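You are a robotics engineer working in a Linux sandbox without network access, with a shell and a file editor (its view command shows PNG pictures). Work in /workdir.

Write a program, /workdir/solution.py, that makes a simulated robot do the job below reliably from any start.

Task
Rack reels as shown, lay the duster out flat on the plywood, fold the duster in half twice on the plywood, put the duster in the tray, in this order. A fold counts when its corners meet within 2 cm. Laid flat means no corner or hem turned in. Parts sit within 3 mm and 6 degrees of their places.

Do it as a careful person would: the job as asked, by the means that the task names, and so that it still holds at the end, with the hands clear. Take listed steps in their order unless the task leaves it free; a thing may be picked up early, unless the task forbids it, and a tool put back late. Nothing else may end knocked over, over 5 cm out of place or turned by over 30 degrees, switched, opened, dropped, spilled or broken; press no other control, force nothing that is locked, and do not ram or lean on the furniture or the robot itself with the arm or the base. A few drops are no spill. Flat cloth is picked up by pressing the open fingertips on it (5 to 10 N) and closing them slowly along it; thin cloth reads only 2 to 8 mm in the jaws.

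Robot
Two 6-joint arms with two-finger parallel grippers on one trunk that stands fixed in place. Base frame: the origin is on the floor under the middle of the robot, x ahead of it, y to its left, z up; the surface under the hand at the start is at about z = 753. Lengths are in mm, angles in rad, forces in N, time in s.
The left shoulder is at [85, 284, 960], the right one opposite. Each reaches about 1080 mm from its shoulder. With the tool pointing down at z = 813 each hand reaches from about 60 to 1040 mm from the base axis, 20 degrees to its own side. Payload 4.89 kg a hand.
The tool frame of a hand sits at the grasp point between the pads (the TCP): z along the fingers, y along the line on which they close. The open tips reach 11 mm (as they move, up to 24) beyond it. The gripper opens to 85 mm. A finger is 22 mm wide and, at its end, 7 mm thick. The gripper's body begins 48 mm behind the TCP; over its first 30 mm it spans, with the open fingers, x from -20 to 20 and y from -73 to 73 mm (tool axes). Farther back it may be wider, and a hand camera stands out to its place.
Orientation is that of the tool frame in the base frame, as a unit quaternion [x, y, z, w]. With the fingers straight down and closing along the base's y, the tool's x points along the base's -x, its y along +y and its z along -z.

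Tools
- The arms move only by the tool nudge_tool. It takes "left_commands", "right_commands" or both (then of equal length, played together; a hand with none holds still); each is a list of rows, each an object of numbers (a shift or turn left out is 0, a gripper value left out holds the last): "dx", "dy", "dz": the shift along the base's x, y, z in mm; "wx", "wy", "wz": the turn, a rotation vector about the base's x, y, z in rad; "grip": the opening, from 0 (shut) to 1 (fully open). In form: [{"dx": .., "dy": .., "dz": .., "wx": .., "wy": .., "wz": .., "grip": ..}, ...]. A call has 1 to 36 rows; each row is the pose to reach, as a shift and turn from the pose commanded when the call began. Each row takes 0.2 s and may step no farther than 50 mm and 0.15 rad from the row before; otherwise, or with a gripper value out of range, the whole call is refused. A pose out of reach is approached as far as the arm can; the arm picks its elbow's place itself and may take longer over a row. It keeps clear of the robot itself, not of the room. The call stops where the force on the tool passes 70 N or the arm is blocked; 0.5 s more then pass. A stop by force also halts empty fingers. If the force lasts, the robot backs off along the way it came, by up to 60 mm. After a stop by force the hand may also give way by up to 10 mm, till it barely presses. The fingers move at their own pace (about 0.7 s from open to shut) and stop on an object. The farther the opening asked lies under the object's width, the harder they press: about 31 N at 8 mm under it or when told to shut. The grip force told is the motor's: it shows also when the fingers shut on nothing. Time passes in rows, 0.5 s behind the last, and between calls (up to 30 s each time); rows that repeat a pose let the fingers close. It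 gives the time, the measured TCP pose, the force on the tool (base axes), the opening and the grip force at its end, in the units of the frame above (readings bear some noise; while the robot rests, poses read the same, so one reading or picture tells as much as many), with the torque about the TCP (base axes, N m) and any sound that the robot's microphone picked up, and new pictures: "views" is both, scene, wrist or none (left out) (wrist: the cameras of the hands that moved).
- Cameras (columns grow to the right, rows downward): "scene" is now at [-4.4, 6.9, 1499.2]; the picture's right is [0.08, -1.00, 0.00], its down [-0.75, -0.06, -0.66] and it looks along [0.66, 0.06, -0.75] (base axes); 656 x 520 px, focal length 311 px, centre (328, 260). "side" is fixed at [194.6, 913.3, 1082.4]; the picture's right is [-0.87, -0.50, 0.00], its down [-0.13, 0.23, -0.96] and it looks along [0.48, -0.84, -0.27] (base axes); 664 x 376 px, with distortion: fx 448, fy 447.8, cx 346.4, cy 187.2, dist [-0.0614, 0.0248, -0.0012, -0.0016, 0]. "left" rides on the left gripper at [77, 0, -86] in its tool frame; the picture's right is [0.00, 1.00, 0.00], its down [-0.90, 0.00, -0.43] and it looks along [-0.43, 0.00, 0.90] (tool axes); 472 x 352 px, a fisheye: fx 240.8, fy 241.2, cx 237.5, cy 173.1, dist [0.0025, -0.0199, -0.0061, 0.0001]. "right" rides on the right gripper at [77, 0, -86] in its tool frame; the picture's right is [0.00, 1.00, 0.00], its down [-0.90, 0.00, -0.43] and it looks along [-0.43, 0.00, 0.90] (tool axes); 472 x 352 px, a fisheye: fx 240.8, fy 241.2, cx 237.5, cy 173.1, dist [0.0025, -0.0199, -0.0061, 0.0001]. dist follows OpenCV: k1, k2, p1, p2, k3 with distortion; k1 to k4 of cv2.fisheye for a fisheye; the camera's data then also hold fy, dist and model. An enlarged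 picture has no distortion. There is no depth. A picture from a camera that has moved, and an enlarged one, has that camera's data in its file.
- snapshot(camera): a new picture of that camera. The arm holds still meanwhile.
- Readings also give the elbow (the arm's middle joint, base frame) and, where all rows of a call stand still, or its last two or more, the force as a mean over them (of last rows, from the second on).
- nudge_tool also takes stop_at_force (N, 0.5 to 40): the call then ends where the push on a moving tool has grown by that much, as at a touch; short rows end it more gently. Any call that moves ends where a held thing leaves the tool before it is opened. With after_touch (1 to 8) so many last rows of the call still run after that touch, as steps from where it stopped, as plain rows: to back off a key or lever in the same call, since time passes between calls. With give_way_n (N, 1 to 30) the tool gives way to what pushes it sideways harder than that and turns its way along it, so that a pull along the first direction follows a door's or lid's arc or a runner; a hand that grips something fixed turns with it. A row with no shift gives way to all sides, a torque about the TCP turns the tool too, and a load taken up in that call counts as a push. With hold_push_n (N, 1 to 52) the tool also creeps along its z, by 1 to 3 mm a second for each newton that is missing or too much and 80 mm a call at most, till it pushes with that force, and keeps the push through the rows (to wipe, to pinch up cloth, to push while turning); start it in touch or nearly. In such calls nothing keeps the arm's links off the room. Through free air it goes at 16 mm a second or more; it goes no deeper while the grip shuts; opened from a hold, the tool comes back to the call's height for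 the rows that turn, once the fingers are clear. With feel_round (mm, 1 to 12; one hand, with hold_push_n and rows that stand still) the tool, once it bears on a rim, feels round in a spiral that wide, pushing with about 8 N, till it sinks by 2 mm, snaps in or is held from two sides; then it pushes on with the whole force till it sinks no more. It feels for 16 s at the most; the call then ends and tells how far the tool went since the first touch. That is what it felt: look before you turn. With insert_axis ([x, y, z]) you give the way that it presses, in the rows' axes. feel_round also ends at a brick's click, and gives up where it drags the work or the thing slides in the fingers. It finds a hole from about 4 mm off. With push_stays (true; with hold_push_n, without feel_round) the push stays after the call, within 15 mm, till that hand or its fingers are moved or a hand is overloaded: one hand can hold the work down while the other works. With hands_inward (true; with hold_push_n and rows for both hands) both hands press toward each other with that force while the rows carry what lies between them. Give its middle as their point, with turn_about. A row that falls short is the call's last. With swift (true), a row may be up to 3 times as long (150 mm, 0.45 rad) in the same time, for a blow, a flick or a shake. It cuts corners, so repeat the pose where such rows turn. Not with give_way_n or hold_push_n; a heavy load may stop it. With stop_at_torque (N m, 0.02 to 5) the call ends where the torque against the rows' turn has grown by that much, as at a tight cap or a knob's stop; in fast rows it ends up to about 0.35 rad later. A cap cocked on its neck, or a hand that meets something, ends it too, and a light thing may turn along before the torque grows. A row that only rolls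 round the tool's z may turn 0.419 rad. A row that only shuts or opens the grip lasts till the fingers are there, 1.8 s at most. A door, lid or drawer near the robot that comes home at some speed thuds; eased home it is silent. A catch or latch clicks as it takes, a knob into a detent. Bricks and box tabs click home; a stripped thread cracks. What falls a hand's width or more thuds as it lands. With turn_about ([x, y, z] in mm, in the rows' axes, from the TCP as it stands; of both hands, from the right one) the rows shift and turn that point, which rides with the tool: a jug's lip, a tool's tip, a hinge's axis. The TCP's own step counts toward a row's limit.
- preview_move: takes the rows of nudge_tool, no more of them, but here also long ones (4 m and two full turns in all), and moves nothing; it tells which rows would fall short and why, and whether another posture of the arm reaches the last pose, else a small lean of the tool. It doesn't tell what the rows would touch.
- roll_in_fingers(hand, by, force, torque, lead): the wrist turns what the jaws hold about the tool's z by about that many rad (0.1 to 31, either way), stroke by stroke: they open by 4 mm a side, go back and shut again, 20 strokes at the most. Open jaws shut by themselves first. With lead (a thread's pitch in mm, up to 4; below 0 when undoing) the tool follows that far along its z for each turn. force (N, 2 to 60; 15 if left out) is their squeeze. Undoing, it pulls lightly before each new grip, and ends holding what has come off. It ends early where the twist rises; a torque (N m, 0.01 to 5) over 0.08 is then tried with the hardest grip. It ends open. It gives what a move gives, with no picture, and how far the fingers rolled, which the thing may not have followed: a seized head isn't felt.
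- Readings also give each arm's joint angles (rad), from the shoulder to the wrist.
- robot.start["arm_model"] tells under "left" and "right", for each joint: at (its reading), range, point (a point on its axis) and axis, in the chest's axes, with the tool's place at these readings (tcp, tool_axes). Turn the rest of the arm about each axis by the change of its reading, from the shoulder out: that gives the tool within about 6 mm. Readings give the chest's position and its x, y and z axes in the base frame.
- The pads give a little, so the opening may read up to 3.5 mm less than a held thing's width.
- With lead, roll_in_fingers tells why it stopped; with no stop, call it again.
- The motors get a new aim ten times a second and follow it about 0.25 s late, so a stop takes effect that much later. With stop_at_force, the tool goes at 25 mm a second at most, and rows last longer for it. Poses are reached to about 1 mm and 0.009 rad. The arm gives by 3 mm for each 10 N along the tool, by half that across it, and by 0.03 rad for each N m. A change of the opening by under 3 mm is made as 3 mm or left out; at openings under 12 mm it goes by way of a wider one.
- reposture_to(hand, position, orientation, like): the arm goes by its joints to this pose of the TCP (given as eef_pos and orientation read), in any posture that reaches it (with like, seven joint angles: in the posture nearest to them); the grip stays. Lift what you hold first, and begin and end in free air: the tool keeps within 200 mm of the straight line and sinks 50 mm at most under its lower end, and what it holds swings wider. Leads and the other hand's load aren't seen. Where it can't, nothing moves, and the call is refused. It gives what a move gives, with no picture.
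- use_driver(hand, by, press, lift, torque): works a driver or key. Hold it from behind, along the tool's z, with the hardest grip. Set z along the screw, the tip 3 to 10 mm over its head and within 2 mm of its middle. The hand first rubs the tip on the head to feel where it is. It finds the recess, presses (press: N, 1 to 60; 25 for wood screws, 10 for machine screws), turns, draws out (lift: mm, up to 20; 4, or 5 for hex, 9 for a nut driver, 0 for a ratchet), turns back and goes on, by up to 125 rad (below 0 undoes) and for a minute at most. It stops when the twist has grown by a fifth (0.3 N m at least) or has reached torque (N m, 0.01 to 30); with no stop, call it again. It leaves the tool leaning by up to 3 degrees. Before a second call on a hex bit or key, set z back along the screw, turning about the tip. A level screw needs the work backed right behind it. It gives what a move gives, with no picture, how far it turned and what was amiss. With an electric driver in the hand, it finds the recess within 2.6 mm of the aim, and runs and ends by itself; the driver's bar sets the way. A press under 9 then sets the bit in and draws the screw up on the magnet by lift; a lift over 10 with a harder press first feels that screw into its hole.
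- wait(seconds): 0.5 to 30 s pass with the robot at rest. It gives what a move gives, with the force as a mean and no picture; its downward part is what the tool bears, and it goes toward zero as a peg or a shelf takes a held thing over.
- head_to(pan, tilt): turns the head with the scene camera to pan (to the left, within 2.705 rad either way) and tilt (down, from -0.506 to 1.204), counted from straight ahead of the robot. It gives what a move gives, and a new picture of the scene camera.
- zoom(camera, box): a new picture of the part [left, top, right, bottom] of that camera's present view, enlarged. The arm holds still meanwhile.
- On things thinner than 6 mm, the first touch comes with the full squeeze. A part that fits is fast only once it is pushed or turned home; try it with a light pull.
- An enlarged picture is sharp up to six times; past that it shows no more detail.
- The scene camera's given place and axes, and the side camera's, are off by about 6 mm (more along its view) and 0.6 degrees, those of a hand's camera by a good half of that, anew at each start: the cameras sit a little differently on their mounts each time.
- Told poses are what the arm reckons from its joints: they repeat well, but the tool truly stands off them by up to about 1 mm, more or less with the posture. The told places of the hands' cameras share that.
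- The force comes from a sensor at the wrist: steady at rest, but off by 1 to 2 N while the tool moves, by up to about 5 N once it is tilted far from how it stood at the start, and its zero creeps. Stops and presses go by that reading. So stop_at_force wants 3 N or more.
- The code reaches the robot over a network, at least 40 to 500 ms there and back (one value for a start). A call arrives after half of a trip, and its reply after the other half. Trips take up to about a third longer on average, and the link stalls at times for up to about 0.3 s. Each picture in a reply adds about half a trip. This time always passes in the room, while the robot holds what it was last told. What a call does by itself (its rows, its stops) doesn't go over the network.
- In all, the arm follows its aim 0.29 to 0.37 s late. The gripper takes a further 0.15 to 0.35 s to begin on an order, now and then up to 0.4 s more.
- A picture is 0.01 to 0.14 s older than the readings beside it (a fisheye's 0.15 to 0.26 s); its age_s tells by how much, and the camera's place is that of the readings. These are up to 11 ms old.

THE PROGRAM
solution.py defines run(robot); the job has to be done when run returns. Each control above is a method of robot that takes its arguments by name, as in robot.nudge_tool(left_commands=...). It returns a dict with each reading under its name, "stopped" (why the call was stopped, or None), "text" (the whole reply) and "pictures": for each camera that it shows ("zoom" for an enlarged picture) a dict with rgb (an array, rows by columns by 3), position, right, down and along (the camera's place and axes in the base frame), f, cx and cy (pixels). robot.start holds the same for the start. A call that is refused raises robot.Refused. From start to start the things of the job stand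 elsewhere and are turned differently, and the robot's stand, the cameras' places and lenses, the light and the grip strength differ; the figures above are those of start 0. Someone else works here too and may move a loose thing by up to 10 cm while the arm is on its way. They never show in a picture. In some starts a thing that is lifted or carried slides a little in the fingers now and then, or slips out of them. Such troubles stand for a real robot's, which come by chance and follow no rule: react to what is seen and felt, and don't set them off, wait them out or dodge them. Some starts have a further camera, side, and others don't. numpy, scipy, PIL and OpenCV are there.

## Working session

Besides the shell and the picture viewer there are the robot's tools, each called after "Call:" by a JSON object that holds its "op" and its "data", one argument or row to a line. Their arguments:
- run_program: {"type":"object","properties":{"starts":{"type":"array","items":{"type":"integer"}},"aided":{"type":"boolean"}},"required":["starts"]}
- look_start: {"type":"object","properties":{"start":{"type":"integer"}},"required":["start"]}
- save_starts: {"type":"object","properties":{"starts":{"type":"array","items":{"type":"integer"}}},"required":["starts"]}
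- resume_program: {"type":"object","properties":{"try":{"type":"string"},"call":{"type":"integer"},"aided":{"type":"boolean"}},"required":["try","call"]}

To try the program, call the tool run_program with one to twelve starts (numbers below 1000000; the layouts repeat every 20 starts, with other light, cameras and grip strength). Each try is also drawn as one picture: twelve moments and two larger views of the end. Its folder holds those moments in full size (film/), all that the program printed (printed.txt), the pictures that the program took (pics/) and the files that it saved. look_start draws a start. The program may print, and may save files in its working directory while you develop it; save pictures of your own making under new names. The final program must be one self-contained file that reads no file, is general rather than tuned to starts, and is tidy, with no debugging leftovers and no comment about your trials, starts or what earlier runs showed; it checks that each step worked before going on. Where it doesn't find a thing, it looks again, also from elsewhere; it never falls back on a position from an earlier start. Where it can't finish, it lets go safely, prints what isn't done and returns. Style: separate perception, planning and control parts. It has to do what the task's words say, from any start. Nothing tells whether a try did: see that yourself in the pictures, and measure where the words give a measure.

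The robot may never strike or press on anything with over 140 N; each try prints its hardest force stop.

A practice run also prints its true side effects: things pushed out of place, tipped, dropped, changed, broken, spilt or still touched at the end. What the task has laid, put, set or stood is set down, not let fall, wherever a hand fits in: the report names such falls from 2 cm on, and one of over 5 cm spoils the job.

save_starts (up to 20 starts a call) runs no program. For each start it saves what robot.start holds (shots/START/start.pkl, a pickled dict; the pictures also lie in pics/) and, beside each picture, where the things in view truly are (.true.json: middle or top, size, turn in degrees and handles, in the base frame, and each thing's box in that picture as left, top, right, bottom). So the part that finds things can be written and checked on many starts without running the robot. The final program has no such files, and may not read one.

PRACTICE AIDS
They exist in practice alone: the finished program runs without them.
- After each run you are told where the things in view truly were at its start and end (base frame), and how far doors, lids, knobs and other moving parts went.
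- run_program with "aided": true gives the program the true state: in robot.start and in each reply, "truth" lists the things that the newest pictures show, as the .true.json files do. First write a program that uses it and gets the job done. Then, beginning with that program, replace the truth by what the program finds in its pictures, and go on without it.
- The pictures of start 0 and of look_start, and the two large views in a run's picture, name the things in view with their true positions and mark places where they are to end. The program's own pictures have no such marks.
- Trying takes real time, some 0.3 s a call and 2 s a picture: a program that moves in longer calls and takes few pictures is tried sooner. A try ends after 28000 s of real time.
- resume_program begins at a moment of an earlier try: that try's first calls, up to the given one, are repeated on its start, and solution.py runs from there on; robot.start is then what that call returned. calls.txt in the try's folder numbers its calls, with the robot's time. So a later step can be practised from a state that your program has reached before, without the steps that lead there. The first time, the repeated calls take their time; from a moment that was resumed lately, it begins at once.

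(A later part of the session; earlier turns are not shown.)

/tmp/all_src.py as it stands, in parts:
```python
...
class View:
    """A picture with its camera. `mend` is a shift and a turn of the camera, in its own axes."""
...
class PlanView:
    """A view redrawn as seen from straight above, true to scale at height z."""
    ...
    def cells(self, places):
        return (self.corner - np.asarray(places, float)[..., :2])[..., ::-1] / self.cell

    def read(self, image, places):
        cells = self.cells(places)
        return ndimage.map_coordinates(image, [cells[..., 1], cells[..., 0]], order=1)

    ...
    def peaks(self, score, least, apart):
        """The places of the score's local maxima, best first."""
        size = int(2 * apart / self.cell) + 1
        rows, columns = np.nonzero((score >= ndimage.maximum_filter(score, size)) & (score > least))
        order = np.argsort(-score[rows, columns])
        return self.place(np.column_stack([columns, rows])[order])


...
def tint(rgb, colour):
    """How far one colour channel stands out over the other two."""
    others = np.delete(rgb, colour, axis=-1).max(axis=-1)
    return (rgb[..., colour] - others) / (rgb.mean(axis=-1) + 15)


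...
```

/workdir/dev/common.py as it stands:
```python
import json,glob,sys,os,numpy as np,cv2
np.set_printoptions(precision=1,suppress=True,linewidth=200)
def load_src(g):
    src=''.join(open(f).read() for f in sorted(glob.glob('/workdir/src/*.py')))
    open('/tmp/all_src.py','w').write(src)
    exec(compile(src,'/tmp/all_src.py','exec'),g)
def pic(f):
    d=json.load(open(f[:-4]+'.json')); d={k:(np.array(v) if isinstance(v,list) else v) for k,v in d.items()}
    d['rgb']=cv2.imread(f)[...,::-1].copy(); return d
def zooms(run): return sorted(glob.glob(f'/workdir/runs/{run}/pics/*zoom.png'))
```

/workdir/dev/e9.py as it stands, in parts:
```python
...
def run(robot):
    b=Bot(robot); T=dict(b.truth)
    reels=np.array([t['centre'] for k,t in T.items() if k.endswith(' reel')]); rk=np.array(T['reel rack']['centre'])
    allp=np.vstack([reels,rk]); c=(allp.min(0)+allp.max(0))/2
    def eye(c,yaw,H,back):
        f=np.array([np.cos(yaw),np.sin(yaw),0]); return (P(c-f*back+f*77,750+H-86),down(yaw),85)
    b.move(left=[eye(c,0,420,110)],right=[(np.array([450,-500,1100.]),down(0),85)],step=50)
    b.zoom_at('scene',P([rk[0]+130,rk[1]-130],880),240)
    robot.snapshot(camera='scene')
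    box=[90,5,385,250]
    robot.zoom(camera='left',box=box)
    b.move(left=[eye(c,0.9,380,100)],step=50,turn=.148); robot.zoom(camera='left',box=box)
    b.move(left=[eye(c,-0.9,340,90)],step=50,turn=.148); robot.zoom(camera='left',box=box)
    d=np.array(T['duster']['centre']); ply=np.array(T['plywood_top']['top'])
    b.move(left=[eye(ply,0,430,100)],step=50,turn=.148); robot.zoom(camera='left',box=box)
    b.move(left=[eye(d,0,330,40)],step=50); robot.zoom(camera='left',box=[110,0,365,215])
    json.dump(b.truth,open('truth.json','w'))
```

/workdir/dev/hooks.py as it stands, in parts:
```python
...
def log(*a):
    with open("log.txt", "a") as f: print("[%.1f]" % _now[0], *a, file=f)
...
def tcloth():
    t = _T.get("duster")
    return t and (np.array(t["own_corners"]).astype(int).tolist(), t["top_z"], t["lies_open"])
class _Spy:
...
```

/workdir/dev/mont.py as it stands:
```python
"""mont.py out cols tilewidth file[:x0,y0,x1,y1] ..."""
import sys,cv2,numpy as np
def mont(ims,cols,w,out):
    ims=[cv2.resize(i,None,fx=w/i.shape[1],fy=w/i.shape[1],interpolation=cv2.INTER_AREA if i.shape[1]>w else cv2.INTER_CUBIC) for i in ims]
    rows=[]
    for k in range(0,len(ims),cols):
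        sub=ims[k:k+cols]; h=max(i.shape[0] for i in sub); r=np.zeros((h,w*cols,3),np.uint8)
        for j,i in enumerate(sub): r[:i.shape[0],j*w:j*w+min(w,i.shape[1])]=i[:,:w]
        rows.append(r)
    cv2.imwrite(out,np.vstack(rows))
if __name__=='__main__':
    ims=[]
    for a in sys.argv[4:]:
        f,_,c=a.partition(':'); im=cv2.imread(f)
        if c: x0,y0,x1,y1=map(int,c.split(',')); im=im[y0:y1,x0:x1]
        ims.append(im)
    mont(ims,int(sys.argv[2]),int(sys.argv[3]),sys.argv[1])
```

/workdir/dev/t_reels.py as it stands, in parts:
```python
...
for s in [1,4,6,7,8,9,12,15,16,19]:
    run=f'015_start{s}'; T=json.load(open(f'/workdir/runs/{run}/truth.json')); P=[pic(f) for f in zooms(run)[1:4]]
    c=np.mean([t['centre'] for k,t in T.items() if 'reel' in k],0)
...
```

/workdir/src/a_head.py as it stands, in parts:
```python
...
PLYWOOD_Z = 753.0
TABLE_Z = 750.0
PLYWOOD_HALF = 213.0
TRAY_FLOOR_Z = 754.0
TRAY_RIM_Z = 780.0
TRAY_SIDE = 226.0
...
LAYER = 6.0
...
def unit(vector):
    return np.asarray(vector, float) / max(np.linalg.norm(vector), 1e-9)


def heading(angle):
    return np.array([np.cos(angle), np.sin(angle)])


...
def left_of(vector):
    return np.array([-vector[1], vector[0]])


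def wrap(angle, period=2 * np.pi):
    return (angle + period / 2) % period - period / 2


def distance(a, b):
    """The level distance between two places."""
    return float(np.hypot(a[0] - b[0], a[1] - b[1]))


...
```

View /workdir/dev/o.png

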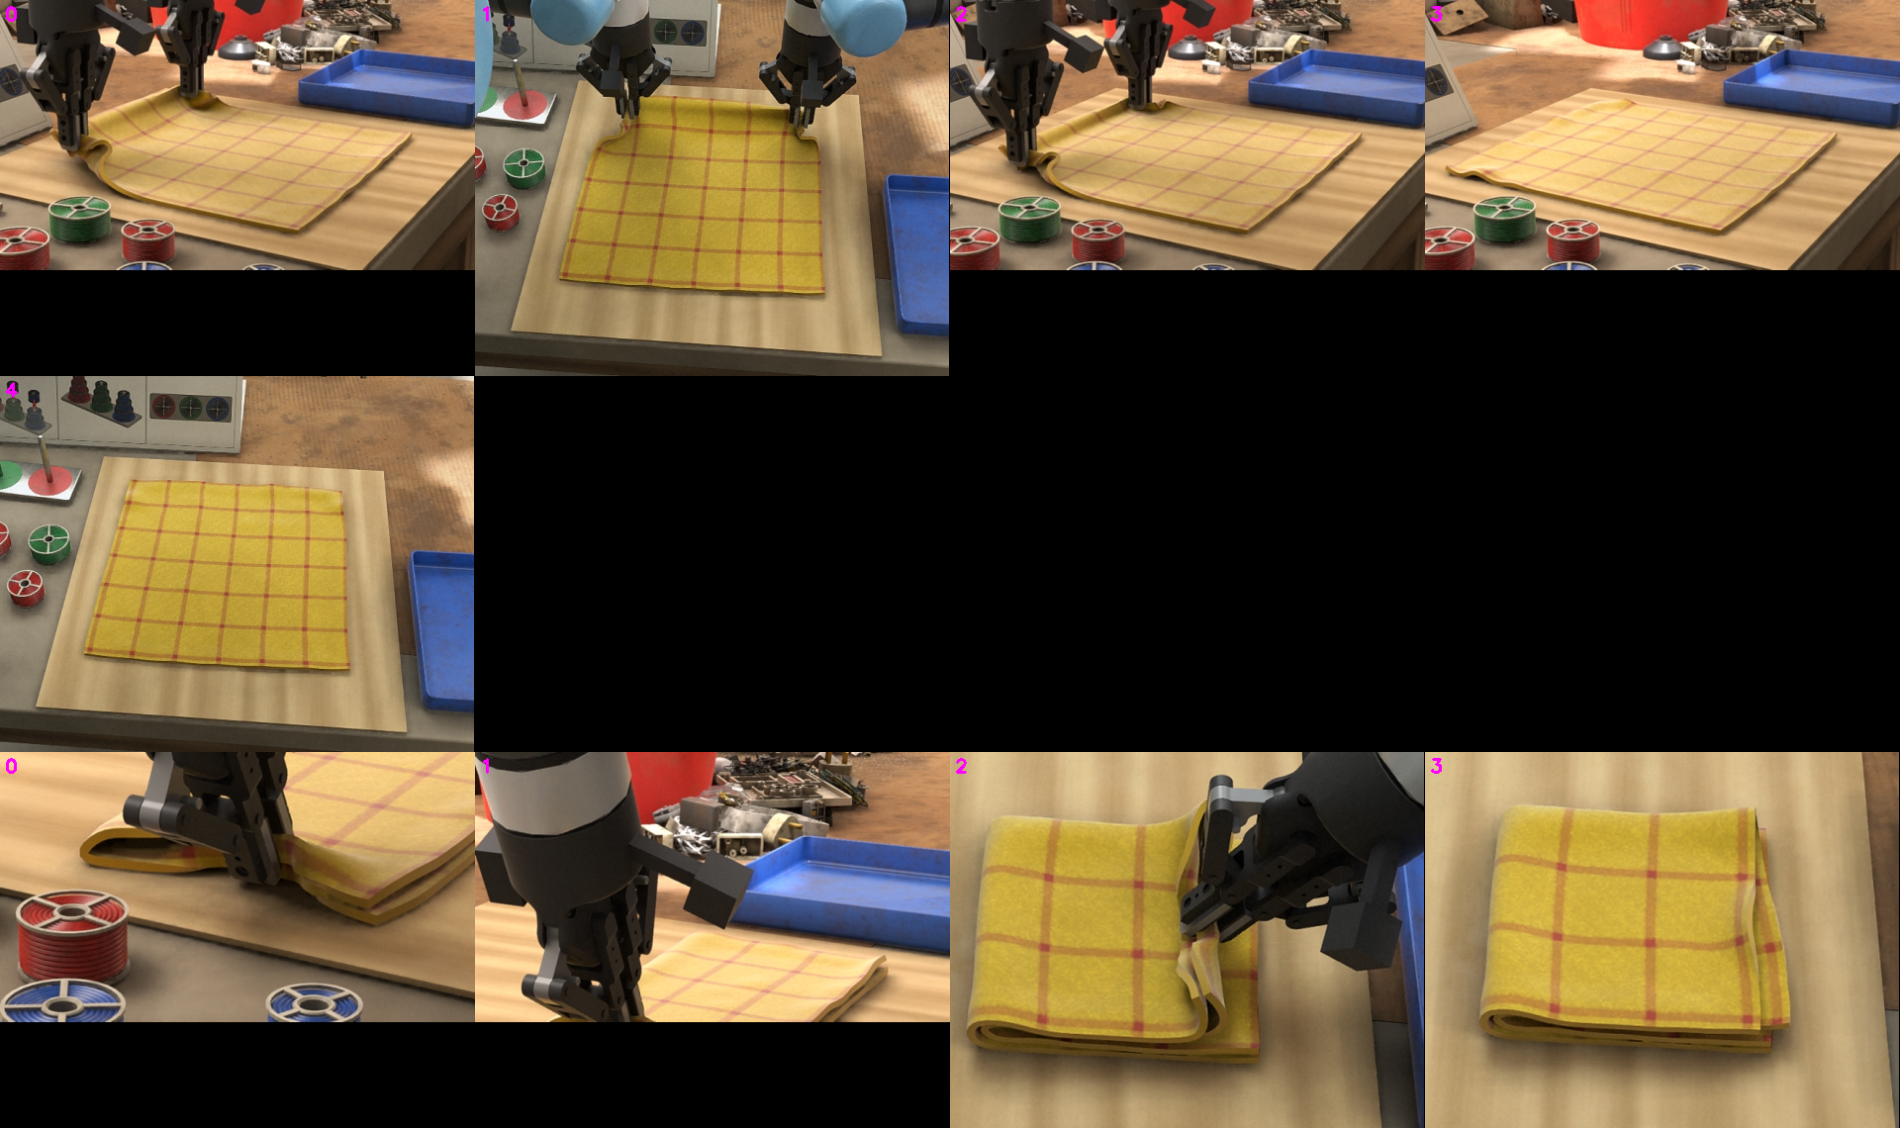

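```bash
cd /workdir && cat > src/d_cloth.py <<'EOF'
# ======================================================================================
# Perception: duster, plywood and tray
# ======================================================================================

@dataclass
class Outline:
    """The duster as seen from above."""
    plan: PlanView
    mask: np.ndarray
    border: np.ndarray  # points a millimetre apart, anticlockwise

    @property
    def area(self):
        return float(self.mask.sum()) * self.plan.cell ** 2

    @property
    def middle(self):
        return self.plan.place(ndimage.center_of_mass(self.mask)[::-1])

    def corners(self):
        """The four outermost points of a squarish outline: near left, near right, far right, far left."""
        yaw = wrap(np.radians(cv2.minAreaRect(self.border.astype(np.float32))[2]), np.pi / 2)
        ways = heading(yaw + np.pi / 4 * np.array([3, 5, 7, 1])).T
        return self.border[(self.border @ ways.T).argmax(axis=0)]


@dataclass
class Corner:
    place: np.ndarray
    inward: np.ndarray  # along its diagonal
    doubt: float  # under 1 for a right angle between two straight, red hems


def yellowness(rgb):
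    return np.log((rgb[..., 0] + rgb[..., 1]) / 2 + 8) - np.log(rgb[..., 2] + 8)


def redness(rgb):
    return np.log(rgb[..., 0] + 8) - np.log(rgb[..., 1] + 8)


def largest_patch(mask):
    labels, count = ndimage.label(mask)
    return labels == np.argmax(np.bincount(labels[mask], minlength=2)) if count else mask


def find_duster(view, centre, half, z=PLYWOOD_Z + LAYER, cell=1.0):
    """The outline of the largest yellow patch, taken to lie at height z; or None."""
    plan = PlanView(view, centre, half, z, cell)
    level, red = (ndimage.gaussian_filter(measure(plan.rgb), 0.8) for measure in (yellowness, redness))
    usual = np.median(red[plan.seen])
    core = (level > np.median(level[plan.seen]) + 0.55) & (level > 0.95) & (np.abs(red - usual) < 0.3)
    core = largest_patch(ndimage.binary_closing(ndimage.binary_opening(core, iterations=2), iterations=int(6 / cell)))
    if core.sum() * cell ** 2 < 8000:
        return None
    away = ndimage.distance_transform_edt(~ndimage.binary_fill_holes(core)) * cell
    ground = np.median(level[(away > 12) & (away < 30) & plan.seen])
    mask = (level > ground + 0.3 * (np.median(level[core]) - ground)) & (away < 15)
    mask = ndimage.binary_fill_holes(largest_patch(ndimage.binary_closing(mask, iterations=2)))
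    contour = max(cv2.findContours(mask.astype(np.uint8), cv2.RETR_EXTERNAL, cv2.CHAIN_APPROX_NONE)[0], key=len)
    border = ndimage.gaussian_filter1d(plan.place(contour[:, 0]), 1.0, axis=0, mode="wrap")
    run = np.concatenate([[0], np.cumsum(np.linalg.norm(np.diff(border, axis=0), axis=1))])
    border = np.column_stack([np.interp(np.arange(run[-1]), run, border[:, axis]) for axis in (0, 1)])
    return Outline(plan, mask, border if cv2.contourArea(border.astype(np.float32), True) > 0 else border[::-1])


def find_corners(outline):
    """The places on the outline that look like a corner of the cloth itself, best first."""
    border, red = outline.border, redness(outline.plan.rgb)
    red = red - np.median(red[outline.mask])
    ahead, behind = np.roll(border, -20, axis=0) - border, border - np.roll(border, 20, axis=0)
    bend = wrap(np.arctan2(ahead[:, 1], ahead[:, 0]) - np.arctan2(behind[:, 1], behind[:, 0]))
    corners = []
    for index in np.nonzero((bend > 0.9) & (bend >= ndimage.maximum_filter1d(bend, 31, mode="wrap")))[0]:
        hems, crooked, tints, lengths = [], [], [], []
        for sense in (1, -1):
            points = border[(index + sense * np.arange(4, 110)) % len(border)]
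            middle, way = points[:30].mean(axis=0), unit(points[20:30].mean(axis=0) - points[:10].mean(axis=0))
            off = np.abs((points - middle) @ left_of(way))
            inside = points[:30, None] + np.outer([1, 2, 3, 4], left_of(way) * sense)
            hems.append((middle, way))
            crooked.append(off[:30].max())
            lengths.append(np.argmax(np.append(off > 1.5 + np.arange(len(off)) * 0.08, True)))
            tints.append(np.median(outline.plan.read(red, inside).max(axis=1)))
        (first, one), (second, other) = hems
        opening = np.arccos(np.clip(one @ other, -1, 1))
        if 0.9 < opening < 2.2:
            place = first + one * np.linalg.solve(np.column_stack([one, -other]), second - first)[0]
            doubt = (abs(opening - np.pi / 2) / 0.6 + max(crooked) / 5 + distance(place, border[index]) / 10
                     + max(0.16 - min(tints), 0) / 0.15 + max(140 - sum(lengths), 0) / 100)
            corners.append(Corner(place, unit(one + other), doubt))
            corners[-1].dev = np.round([opening, *crooked, distance(place, border[index]), *tints, *lengths], 2).tolist()  #DEV
    return sorted(corners, key=lambda corner: corner.doubt)


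def find_plywood(view, centre, half):
    """The middle of the bright board that lies square to the robot, or None."""
    plan = PlanView(view, centre, half, PLYWOOD_Z, 2.0)
    level = np.log(plan.rgb[..., :2].mean(axis=-1) + 8)
    both_seen = ndimage.binary_erosion(plan.seen, iterations=4)
    sides = []
    for axis, (across, along) in enumerate((PLYWOOD_SIZE, PLYWOOD_SIZE[::-1])):
        rise = np.clip(np.roll(level, -3, axis) - np.roll(level, 3, axis), -0.3, 0.3) * both_seen
        rise = ndimage.uniform_filter1d(rise, int(along / plan.cell), 1 - axis, mode="constant")
        reach = int(across / plan.cell / 2)
        sides += [np.roll(rise, reach, axis), -np.roll(rise, -reach, axis)]
    places = plan.peaks(np.sum(sides, axis=0), 0.45, 50)
    return places[0] if len(places) else None


def find_tray(view, centre, half, cell=1.5):
    """The middle and the yaw of the blue tray, or None."""
    plan = PlanView(view, centre, half, TRAY_RIM_Z, cell)
    labels, count = ndimage.label(ndimage.binary_opening(tint(plan.rgb, 2) > 0.18, iterations=2))
    for label in np.argsort(-np.bincount(labels[labels > 0], minlength=count + 1))[:min(count, 3)]:
        points = plan.place(np.argwhere(labels == label)[:, ::-1]).astype(np.float32)
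        middle, size, angle = cv2.minAreaRect(points)
        if np.abs(np.array(size) - TRAY_SIDE).max() < 30:
            return np.array(middle), wrap(np.radians(angle), np.pi / 2)
    return None


EOF
sed -i 's/^PLYWOOD_HALF = 213.0/PLYWOOD_SIZE = (416.0, 436.0)/' src/a_head.py
cat > dev/t2.py <<'EOF'
from common import *
from mont import mont
import time
load_src(globals())
ims=[]
for s in [1,4,6,7,8,9,12,15,16,19]:
    run=f'015_start{s}'; T=json.load(open(f'/workdir/runs/{run}/truth.json')); C=np.array(T['duster']['own_corners'])[:,:2]
    sc=View(pic(f'/workdir/runs/{run}/pics/003_scene.png')); t0=time.time()
    o=find_duster(sc,[650,0],600,770,3.0); tr=find_tray(sc,[650,0],700,3.0); pl=find_plywood(sc,o.middle,420)
    print(s,'scene: duster',o.middle-T['duster']['centre'][:2],'tray',tr and tr[0]-T['tray']['centre'][:2],'ply',pl is not None and pl-T['plywood_top']['top'][:2],'hand ply',find_plywood(View(pic(zooms(run)[4])),o.middle,420)-T['plywood_top']['top'][:2],'%.1f'%(time.time()-t0))
    for k in (4,5):
        v=View(pic(zooms(run)[k])); o=find_duster(v,T['duster']['centre'],230)
        K=find_corners(o)
        for c in K[:4]:
            d=np.linalg.norm(C-c.place,axis=1); print('   ',k,d.argmin() if d.min()<14 else '-','%.2f'%c.doubt,c.dev)
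    im=o.plan.rgb.astype(np.uint8)[...,::-1].copy()
    for q in o.plan.cells(o.border): im[int(round(q[1])),int(round(q[0]))]=(255,0,0)
    for c in K: q=o.plan.cells(c.place).astype(int); cv2.line(im,tuple(q),tuple(o.plan.cells(c.place+c.inward*32).astype(int)),(255,0,255),1); cv2.putText(im,'%.1f'%c.doubt,tuple(q),0,.5,(255,0,255),1)
    ims.append(im[50:-50,50:-50])
mont(ims,4,476,'o.png')
EOF
cd dev; python3 t2.py
```

```text
Traceback (most recent call last):
  File "/workdir/dev/t2.py", line 9, in <module>
    o=find_duster(sc,[650,0],600,770,3.0); tr=find_tray(sc,[650,0],700,3.0); pl=find_plywood(sc,o.middle,420)
                                                                                                ^^^^^^^^
AttributeError: 'NoneType' object has no attribute 'middle'
```

View /workdir/dev/o.png

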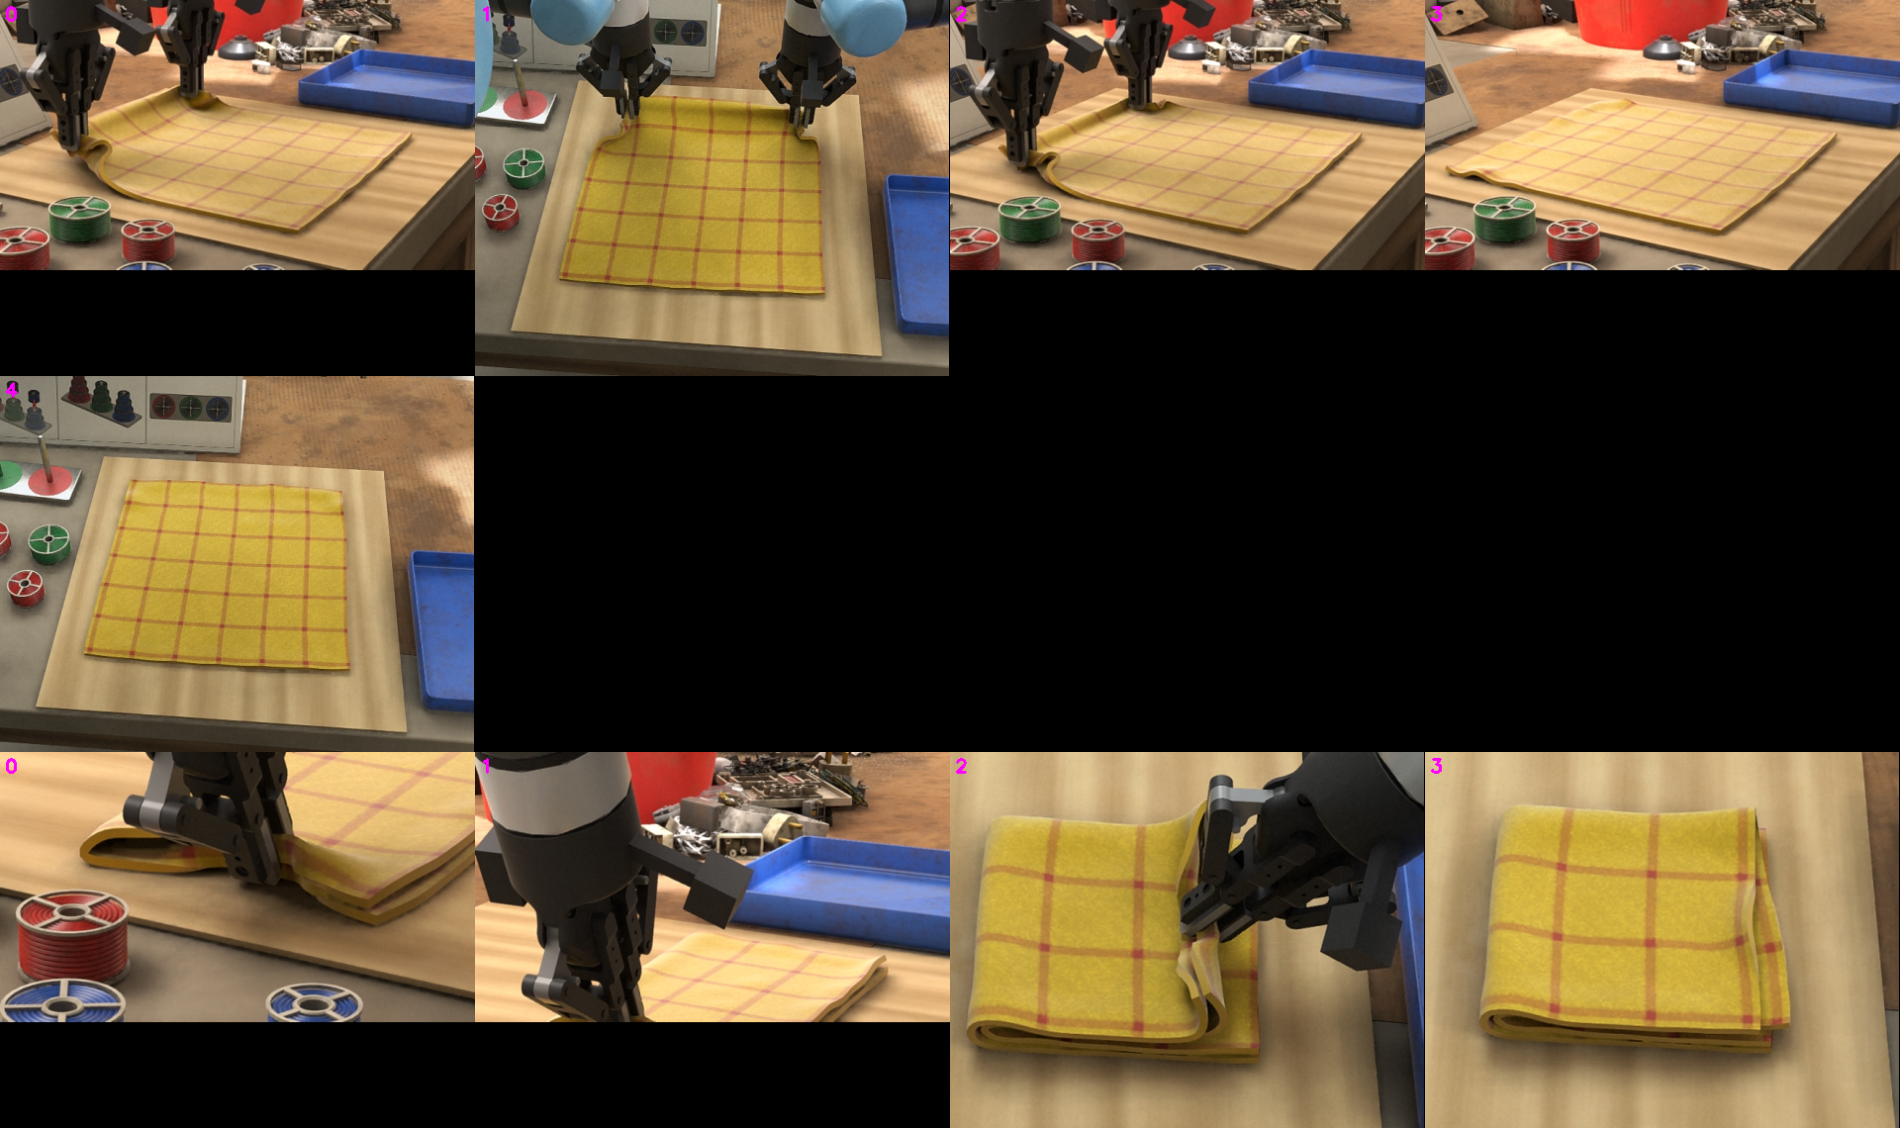

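```bash
cd /workdir/dev && cat > t3.py <<'EOF'
from common import *
from mont import mont
load_src(globals())
ims=[]
np.set_printoptions(precision=2)
for s in [1,4,6,7,8,9,12,15,16,19]:
    run=f'015_start{s}'; T=json.load(open(f'/workdir/runs/{run}/truth.json'))
    out=[]
    for f in (f'/workdir/runs/{run}/pics/003_scene.png',zooms(run)[4]):
        v=View(pic(f)); d=PlanView(v,T['duster']['centre'],60,775,2).rgb; pl=PlanView(v,np.array(T['plywood_top']['top'])-[160,0,0],35,753,2).rgb
        out+=[np.percentile(yellowness(d),[10,50]),np.median(redness(d)).round(2),'|',np.percentile(yellowness(pl),[50,95]),np.median(redness(pl)).round(2),'||']
    print(s,*out)
    p=PlanView(View(pic(f'/workdir/runs/{run}/pics/003_scene.png')),[650,0],600,770,3); ims.append(p.rgb.astype(np.uint8)[...,::-1].copy())
mont(ims,5,380,'o.png')
EOF
python3 t3.py
```

```text
1 [0.62 0.97] 0.27 | [0.46 0.5 ] 0.22 || [0.67 1.02] 0.21 | [0.4  0.44] 0.18 ||
4 [0.52 0.84] 0.18 | [0.35 0.39] 0.13 || [0.68 1.04] 0.21 | [0.39 0.44] 0.17 ||
6 [0.55 0.89] 0.25 | [0.44 0.48] 0.21 || [0.67 1.  ] 0.26 | [0.44 0.49] 0.21 ||
7 [0.53 0.83] 0.22 | [0.37 0.41] 0.17 || [0.6  0.98] 0.21 | [0.4  0.44] 0.17 ||
8 [0.54 0.87] 0.19 | [0.35 0.4 ] 0.14 || [0.6  0.98] 0.18 | [0.37 0.42] 0.14 ||
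9 [0.62 0.95] 0.26 | [0.47 0.52] 0.22 || [0.71 1.07] 0.22 | [0.41 0.46] 0.19 ||
12 [0.53 0.82] 0.16 | [0.34 0.38] 0.11 || [0.74 1.1 ] 0.32 | [0.49 0.54] 0.27 ||
15 [0.56 0.85] 0.24 | [0.39 0.44] 0.19 || [0.69 1.08] 0.26 | [0.44 0.49] 0.22 ||
16 [0.58 0.96] 0.26 | [0.42 0.48] 0.19 || [0.63 1.04] 0.22 | [0.43 0.48] 0.18 ||
19 [0.57 0.9 ] 0.23 | [0.42 0.48] 0.17 || [0.69 1.04] 0.23 | [0.44 0.48] 0.19 ||
```

View /workdir/dev/o.png

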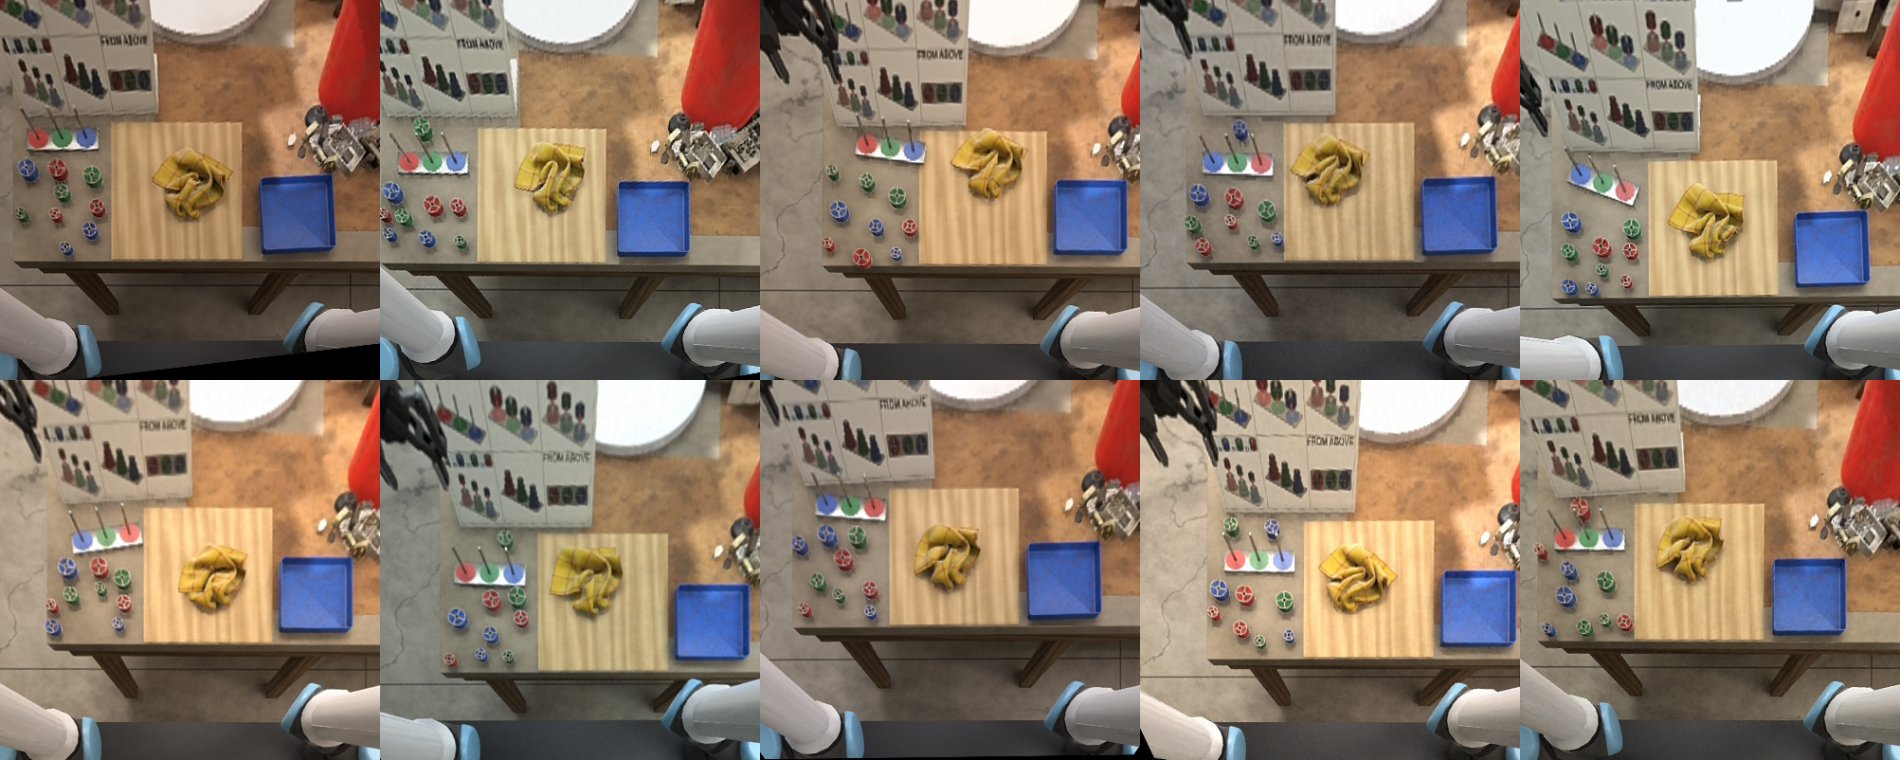

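```bash
cd /workdir && python3 - <<'EOF'
s=open('src/d_cloth.py').read()
s=s.replace('''    usual = np.median(red[plan.seen])
    core = (level > np.median(level[plan.seen]) + 0.55) & (level > 0.95) & (np.abs(red - usual) < 0.3)
    core = largest_patch(ndimage.binary_closing(ndimage.binary_opening(core, iterations=2), iterations=int(6 / cell)))
''','''    core = ndimage.binary_opening((level > 0.62) & (level - 1.5 * red > 0.33) & (red > -0.1))
    core = largest_patch(ndimage.binary_closing(core, np.ones((3, 3)), iterations=int(7 / cell)))
''').replace("ground + 0.3 * (np.median","ground + 0.36 * (np.median")
open('src/d_cloth.py','w').write(s)
EOF
cd dev; python3 t2.py
```

```text
1 scene: duster [11.8  8.7] tray [0.4 4.5] ply [-8.2 12.7] hand ply [-10.2 -11.3] 0.1
    4 2 1.14 [1.64, 0.44, 0.96, 1.46, 0.06, 0.07, 105.0, 71.0]
    4 3 1.68 [1.5, 0.53, 0.54, 3.91, 0.0, 0.06, 76.0, 102.0]
    4 - 3.01 [1.92, 2.7, 2.2, 2.64, 0.09, 0.0, 32.0, 51.0]
    4 - 3.81 [1.73, 2.28, 4.57, 4.78, 0.01, 0.0, 0.0, 29.0]
    5 2 0.75 [1.62, 0.38, 0.22, 2.11, 0.1, 0.12, 106.0, 38.0]
    5 3 1.38 [1.53, 0.55, 0.38, 2.85, 0.02, 0.1, 80.0, 97.0]
    5 - 2.85 [1.84, 1.83, 4.42, 2.5, 0.1, 0.04, 64.0, 29.0]
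    5 - 3.07 [1.81, 2.96, 3.43, 1.1, -0.03, 0.14, 46.0, 30.0]
4 scene: duster [-4.5  8.7] tray [-15.5   9.5] ply [-18.5  14.7] hand ply [-10.5  -5.3] 0.1
    4 2 0.84 [1.54, 0.37, 0.41, 1.25, 0.07, 0.08, 106.0, 40.0]
    4 3 1.15 [1.58, 0.35, 0.62, 2.89, 0.05, 0.09, 79.0, 100.0]
    4 - 2.45 [1.68, 0.38, 0.69, 2.25, 0.08, -0.03, 40.0, 34.0]
    4 - 3.11 [1.83, 1.52, 0.88, 3.28, 0.07, -0.0, 0.0, 41.0]
    5 2 0.58 [1.53, 0.27, 0.38, 1.43, 0.12, 0.13, 106.0, 44.0]
    5 3 1.37 [1.58, 0.45, 0.55, 2.3, 0.01, 0.12, 83.0, 106.0]
    5 - 2.02 [1.73, 0.49, 1.82, 1.63, -0.02, 0.22, 96.0, 47.0]
    5 - 2.10 [1.64, 0.36, 0.69, 2.37, 0.12, -0.01, 45.0, 46.0]
6 scene: duster [-18.3  13.3] tray [-21.5  15. ] ply [-26.3  -6.7] hand ply [-12.3  -2.7] 0.1
    4 3 1.47 [1.55, 0.82, 0.88, 3.83, 0.03, 0.06, 63.0, 101.0]
    4 2 2.20 [1.4, 0.91, 3.39, 4.19, 0.04, 0.07, 106.0, 30.0]
    4 - 2.45 [1.66, 1.15, 3.38, 3.47, 0.01, 0.01, 78.0, 32.0]
    4 - 2.91 [1.79, 0.74, 0.23, 1.49, -0.08, -0.12, 56.0, 43.0]
    5 3 1.37 [1.54, 0.5, 0.34, 2.63, 0.02, 0.1, 73.0, 100.0]
    5 2 1.48 [1.49, 0.49, 3.2, 2.45, 0.1, 0.11, 106.0, 30.0]
    5 - 1.99 [1.66, 0.83, 0.67, 3.16, -0.02, 0.06, 80.0, 43.0]
    5 - 2.41 [2.07, 3.15, 1.42, 2.91, 0.14, 0.14, 31.0, 58.0]
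7 scene: duster [4.5 6.7] tray [-3.3  1.9] ply [-11.5  -8.3] hand ply [-9.5 -8.3] 0.2
    4 2 1.06 [1.6, 0.18, 0.73, 2.84, 0.07, 0.08, 106.0, 36.0]
    4 3 1.48 [1.56, 0.32, 0.39, 2.59, -0.01, 0.07, 104.0, 99.0]
    4 - 2.40 [1.79, 0.92, 1.03, 3.25, 0.07, 0.04, 35.0, 37.0]
    5 2 0.72 [1.6, 0.37, 0.8, 1.93, 0.11, 0.13, 106.0, 35.0]
    5 3 1.26 [1.57, 0.32, 0.46, 1.93, 0.01, 0.12, 81.0, 101.0]
    5 - 2.01 [2.17, 2.08, 0.47, 1.54, 0.15, 0.15, 36.0, 68.0]
    5 - 2.84 [1.8, 0.33, 4.76, 1.13, 0.01, 0.06, 76.0, 28.0]
8 scene: duster [-1.2 11.5] tray [-14.4   4.5] ply [-26.2  10.5] hand ply [-16.2  14.5] 0.2
    4 2 0.80 [1.58, 0.7, 0.43, 1.27, 0.08, 0.09, 106.0, 46.0]
    4 3 1.35 [1.62, 0.59, 0.41, 2.66, 0.03, 0.09, 84.0, 106.0]
    4 - 1.72 [1.54, 0.31, 0.89, 2.38, 0.09, -0.01, 46.0, 84.0]
    4 - 2.53 [1.48, 2.25, 2.43, 4.29, 0.16, 0.11, 0.0, 31.0]
    5 2 0.60 [1.56, 0.51, 0.63, 1.66, 0.12, 0.13, 106.0, 47.0]
    5 3 1.37 [1.59, 0.43, 0.42, 2.39, 0.01, 0.12, 105.0, 106.0]
    5 - 1.41 [1.53, 0.47, 0.76, 2.52, 0.13, 0.02, 46.0, 95.0]
    5 - 2.05 [1.66, 0.74, 0.73, 2.62, -0.04, 0.2, 78.0, 43.0]
9 scene: duster [-10.6   7.9] tray [-14.  10.] ply [-18.6  -8.1] hand ply [-16.6  -6.1] 0.1
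    4 2 0.97 [1.57, 0.27, 0.8, 2.3, 0.08, 0.08, 104.0, 34.0]
    4 - 1.97 [1.56, 1.11, 0.56, 2.93, 0.08, -0.02, 33.0, 83.0]
    4 3 1.98 [1.76, 2.14, 0.55, 1.57, 0.03, 0.09, 32.0, 85.0]
    4 - 3.36 [1.98, 2.77, 1.81, 3.93, 0.12, 0.01, 31.0, 34.0]
    5 2 0.70 [1.57, 0.24, 0.65, 1.97, 0.11, 0.11, 102.0, 34.0]
    5 - 1.83 [1.55, 0.59, 0.74, 2.67, 0.12, -0.02, 34.0, 87.0]
    5 3 1.99 [1.74, 2.08, 0.62, 1.03, 0.02, 0.11, 32.0, 83.0]
    5 - 2.61 [1.72, 0.62, 4.37, 1.21, -0.04, 0.13, 106.0, 29.0]
12 scene: duster [ 9.1 17.6] tray [0.5 9. ] ply [-6.9 -6.4] hand ply [-14.9 -16.4] 0.1
    4 2 1.22 [1.7, 0.82, 0.42, 1.5, 0.06, 0.08, 106.0, 48.0]
    4 3 1.31 [1.58, 0.6, 0.75, 3.26, 0.04, 0.08, 63.0, 106.0]
    4 - 2.73 [1.83, 4.3, 1.41, 3.75, 0.05, 0.04, 29.0, 86.0]
    4 - 2.90 [1.84, 2.34, 2.13, 3.33, 0.08, 0.01, 32.0, 45.0]
    5 2 0.85 [1.68, 0.81, 0.63, 1.48, 0.11, 0.12, 106.0, 59.0]
    5 3 1.36 [1.6, 0.44, 0.61, 2.0, 0.01, 0.12, 85.0, 106.0]
    5 - 2.77 [1.84, 1.58, 1.13, 2.82, 0.13, 0.06, 0.0, 33.0]
    5 - 2.91 [1.87, 3.75, 0.9, 3.86, 0.02, 0.01, 30.0, 81.0]
15 scene: duster [1.5 5.6] tray [-4.1  0.4] ply [ -9.5 -10.4] hand ply [-13.5  -2.4] 0.1
    4 2 0.93 [1.53, 0.67, 1.01, 1.87, 0.09, 0.09, 106.0, 33.0]
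    4 3 1.63 [1.51, 0.43, 0.83, 3.21, 0.0, 0.08, 60.0, 82.0]
    4 - 3.44 [1.63, 1.61, 1.94, 5.27, 0.11, 0.01, 0.0, 0.0]
    4 - 3.64 [2.0, 0.54, 4.19, 2.14, -0.01, -0.02, 46.0, 29.0]
    5 2 0.59 [1.55, 0.49, 0.67, 1.63, 0.12, 0.12, 106.0, 34.0]
    5 3 1.09 [1.63, 0.91, 0.75, 1.67, 0.06, 0.11, 71.0, 83.0]
    5 - 2.51 [1.64, 0.98, 0.69, 2.5, -0.02, 0.18, 33.0, 33.0]
    5 - 3.46 [1.8, 1.24, 2.84, 3.77, 0.14, -0.0, 34.0, 0.0]
16 scene: duster [  1.9 -11.5] tray [ -7.5 -10.5] ply [-15.1 -25.5] hand ply [-7.1 -7.5] 0.1
    4 2 0.91 [1.56, 0.2, 0.74, 2.85, 0.09, 0.1, 106.0, 40.0]
    4 3 1.50 [1.65, 0.47, 0.6, 2.74, 0.01, 0.08, 80.0, 91.0]
    4 - 2.14 [1.53, 0.73, 0.44, 1.54, 0.09, -0.02, 40.0, 41.0]
    4 - 2.48 [1.98, 1.22, 1.37, 2.97, 0.04, 0.02, 40.0, 72.0]
    5 2 0.64 [1.54, 0.0, 0.59, 2.08, 0.12, 0.13, 106.0, 40.0]
    5 3 1.39 [1.63, 0.5, 0.46, 1.8, 0.01, 0.12, 78.0, 93.0]
    5 - 2.41 [2.18, 3.77, 0.56, 1.97, 0.14, 0.15, 3.0, 106.0]
    5 - 3.15 [1.78, 2.74, 4.18, 2.22, 0.09, 0.07, 0.0, 29.0]
19 scene: duster [5.2 1.8] tray [-4.5 -1.5] ply [-10.8 -12.2] hand ply [-16.8 -10.2] 0.1
    4 2 0.88 [1.61, 0.35, 0.44, 1.4, 0.07, 0.08, 106.0, 39.0]
    4 3 1.80 [1.43, 0.34, 1.01, 3.73, 0.01, 0.06, 68.0, 78.0]
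    4 - 2.16 [1.46, 0.66, 1.87, 0.5, -0.0, 0.04, 62.0, 32.0]
    4 - 2.93 [1.49, 0.45, 2.98, 2.45, 0.08, -0.03, 40.0, 32.0]
    5 2 0.58 [1.6, 0.41, 0.39, 1.42, 0.11, 0.12, 106.0, 43.0]
    5 3 1.29 [1.63, 0.38, 0.83, 1.83, 0.03, 0.1, 67.0, 79.0]
    5 - 2.02 [1.54, 0.44, 1.23, 3.51, -0.03, 0.19, 76.0, 50.0]
    5 - 2.17 [1.38, 0.37, 0.36, 2.48, 0.12, -0.02, 43.0, 62.0]
```

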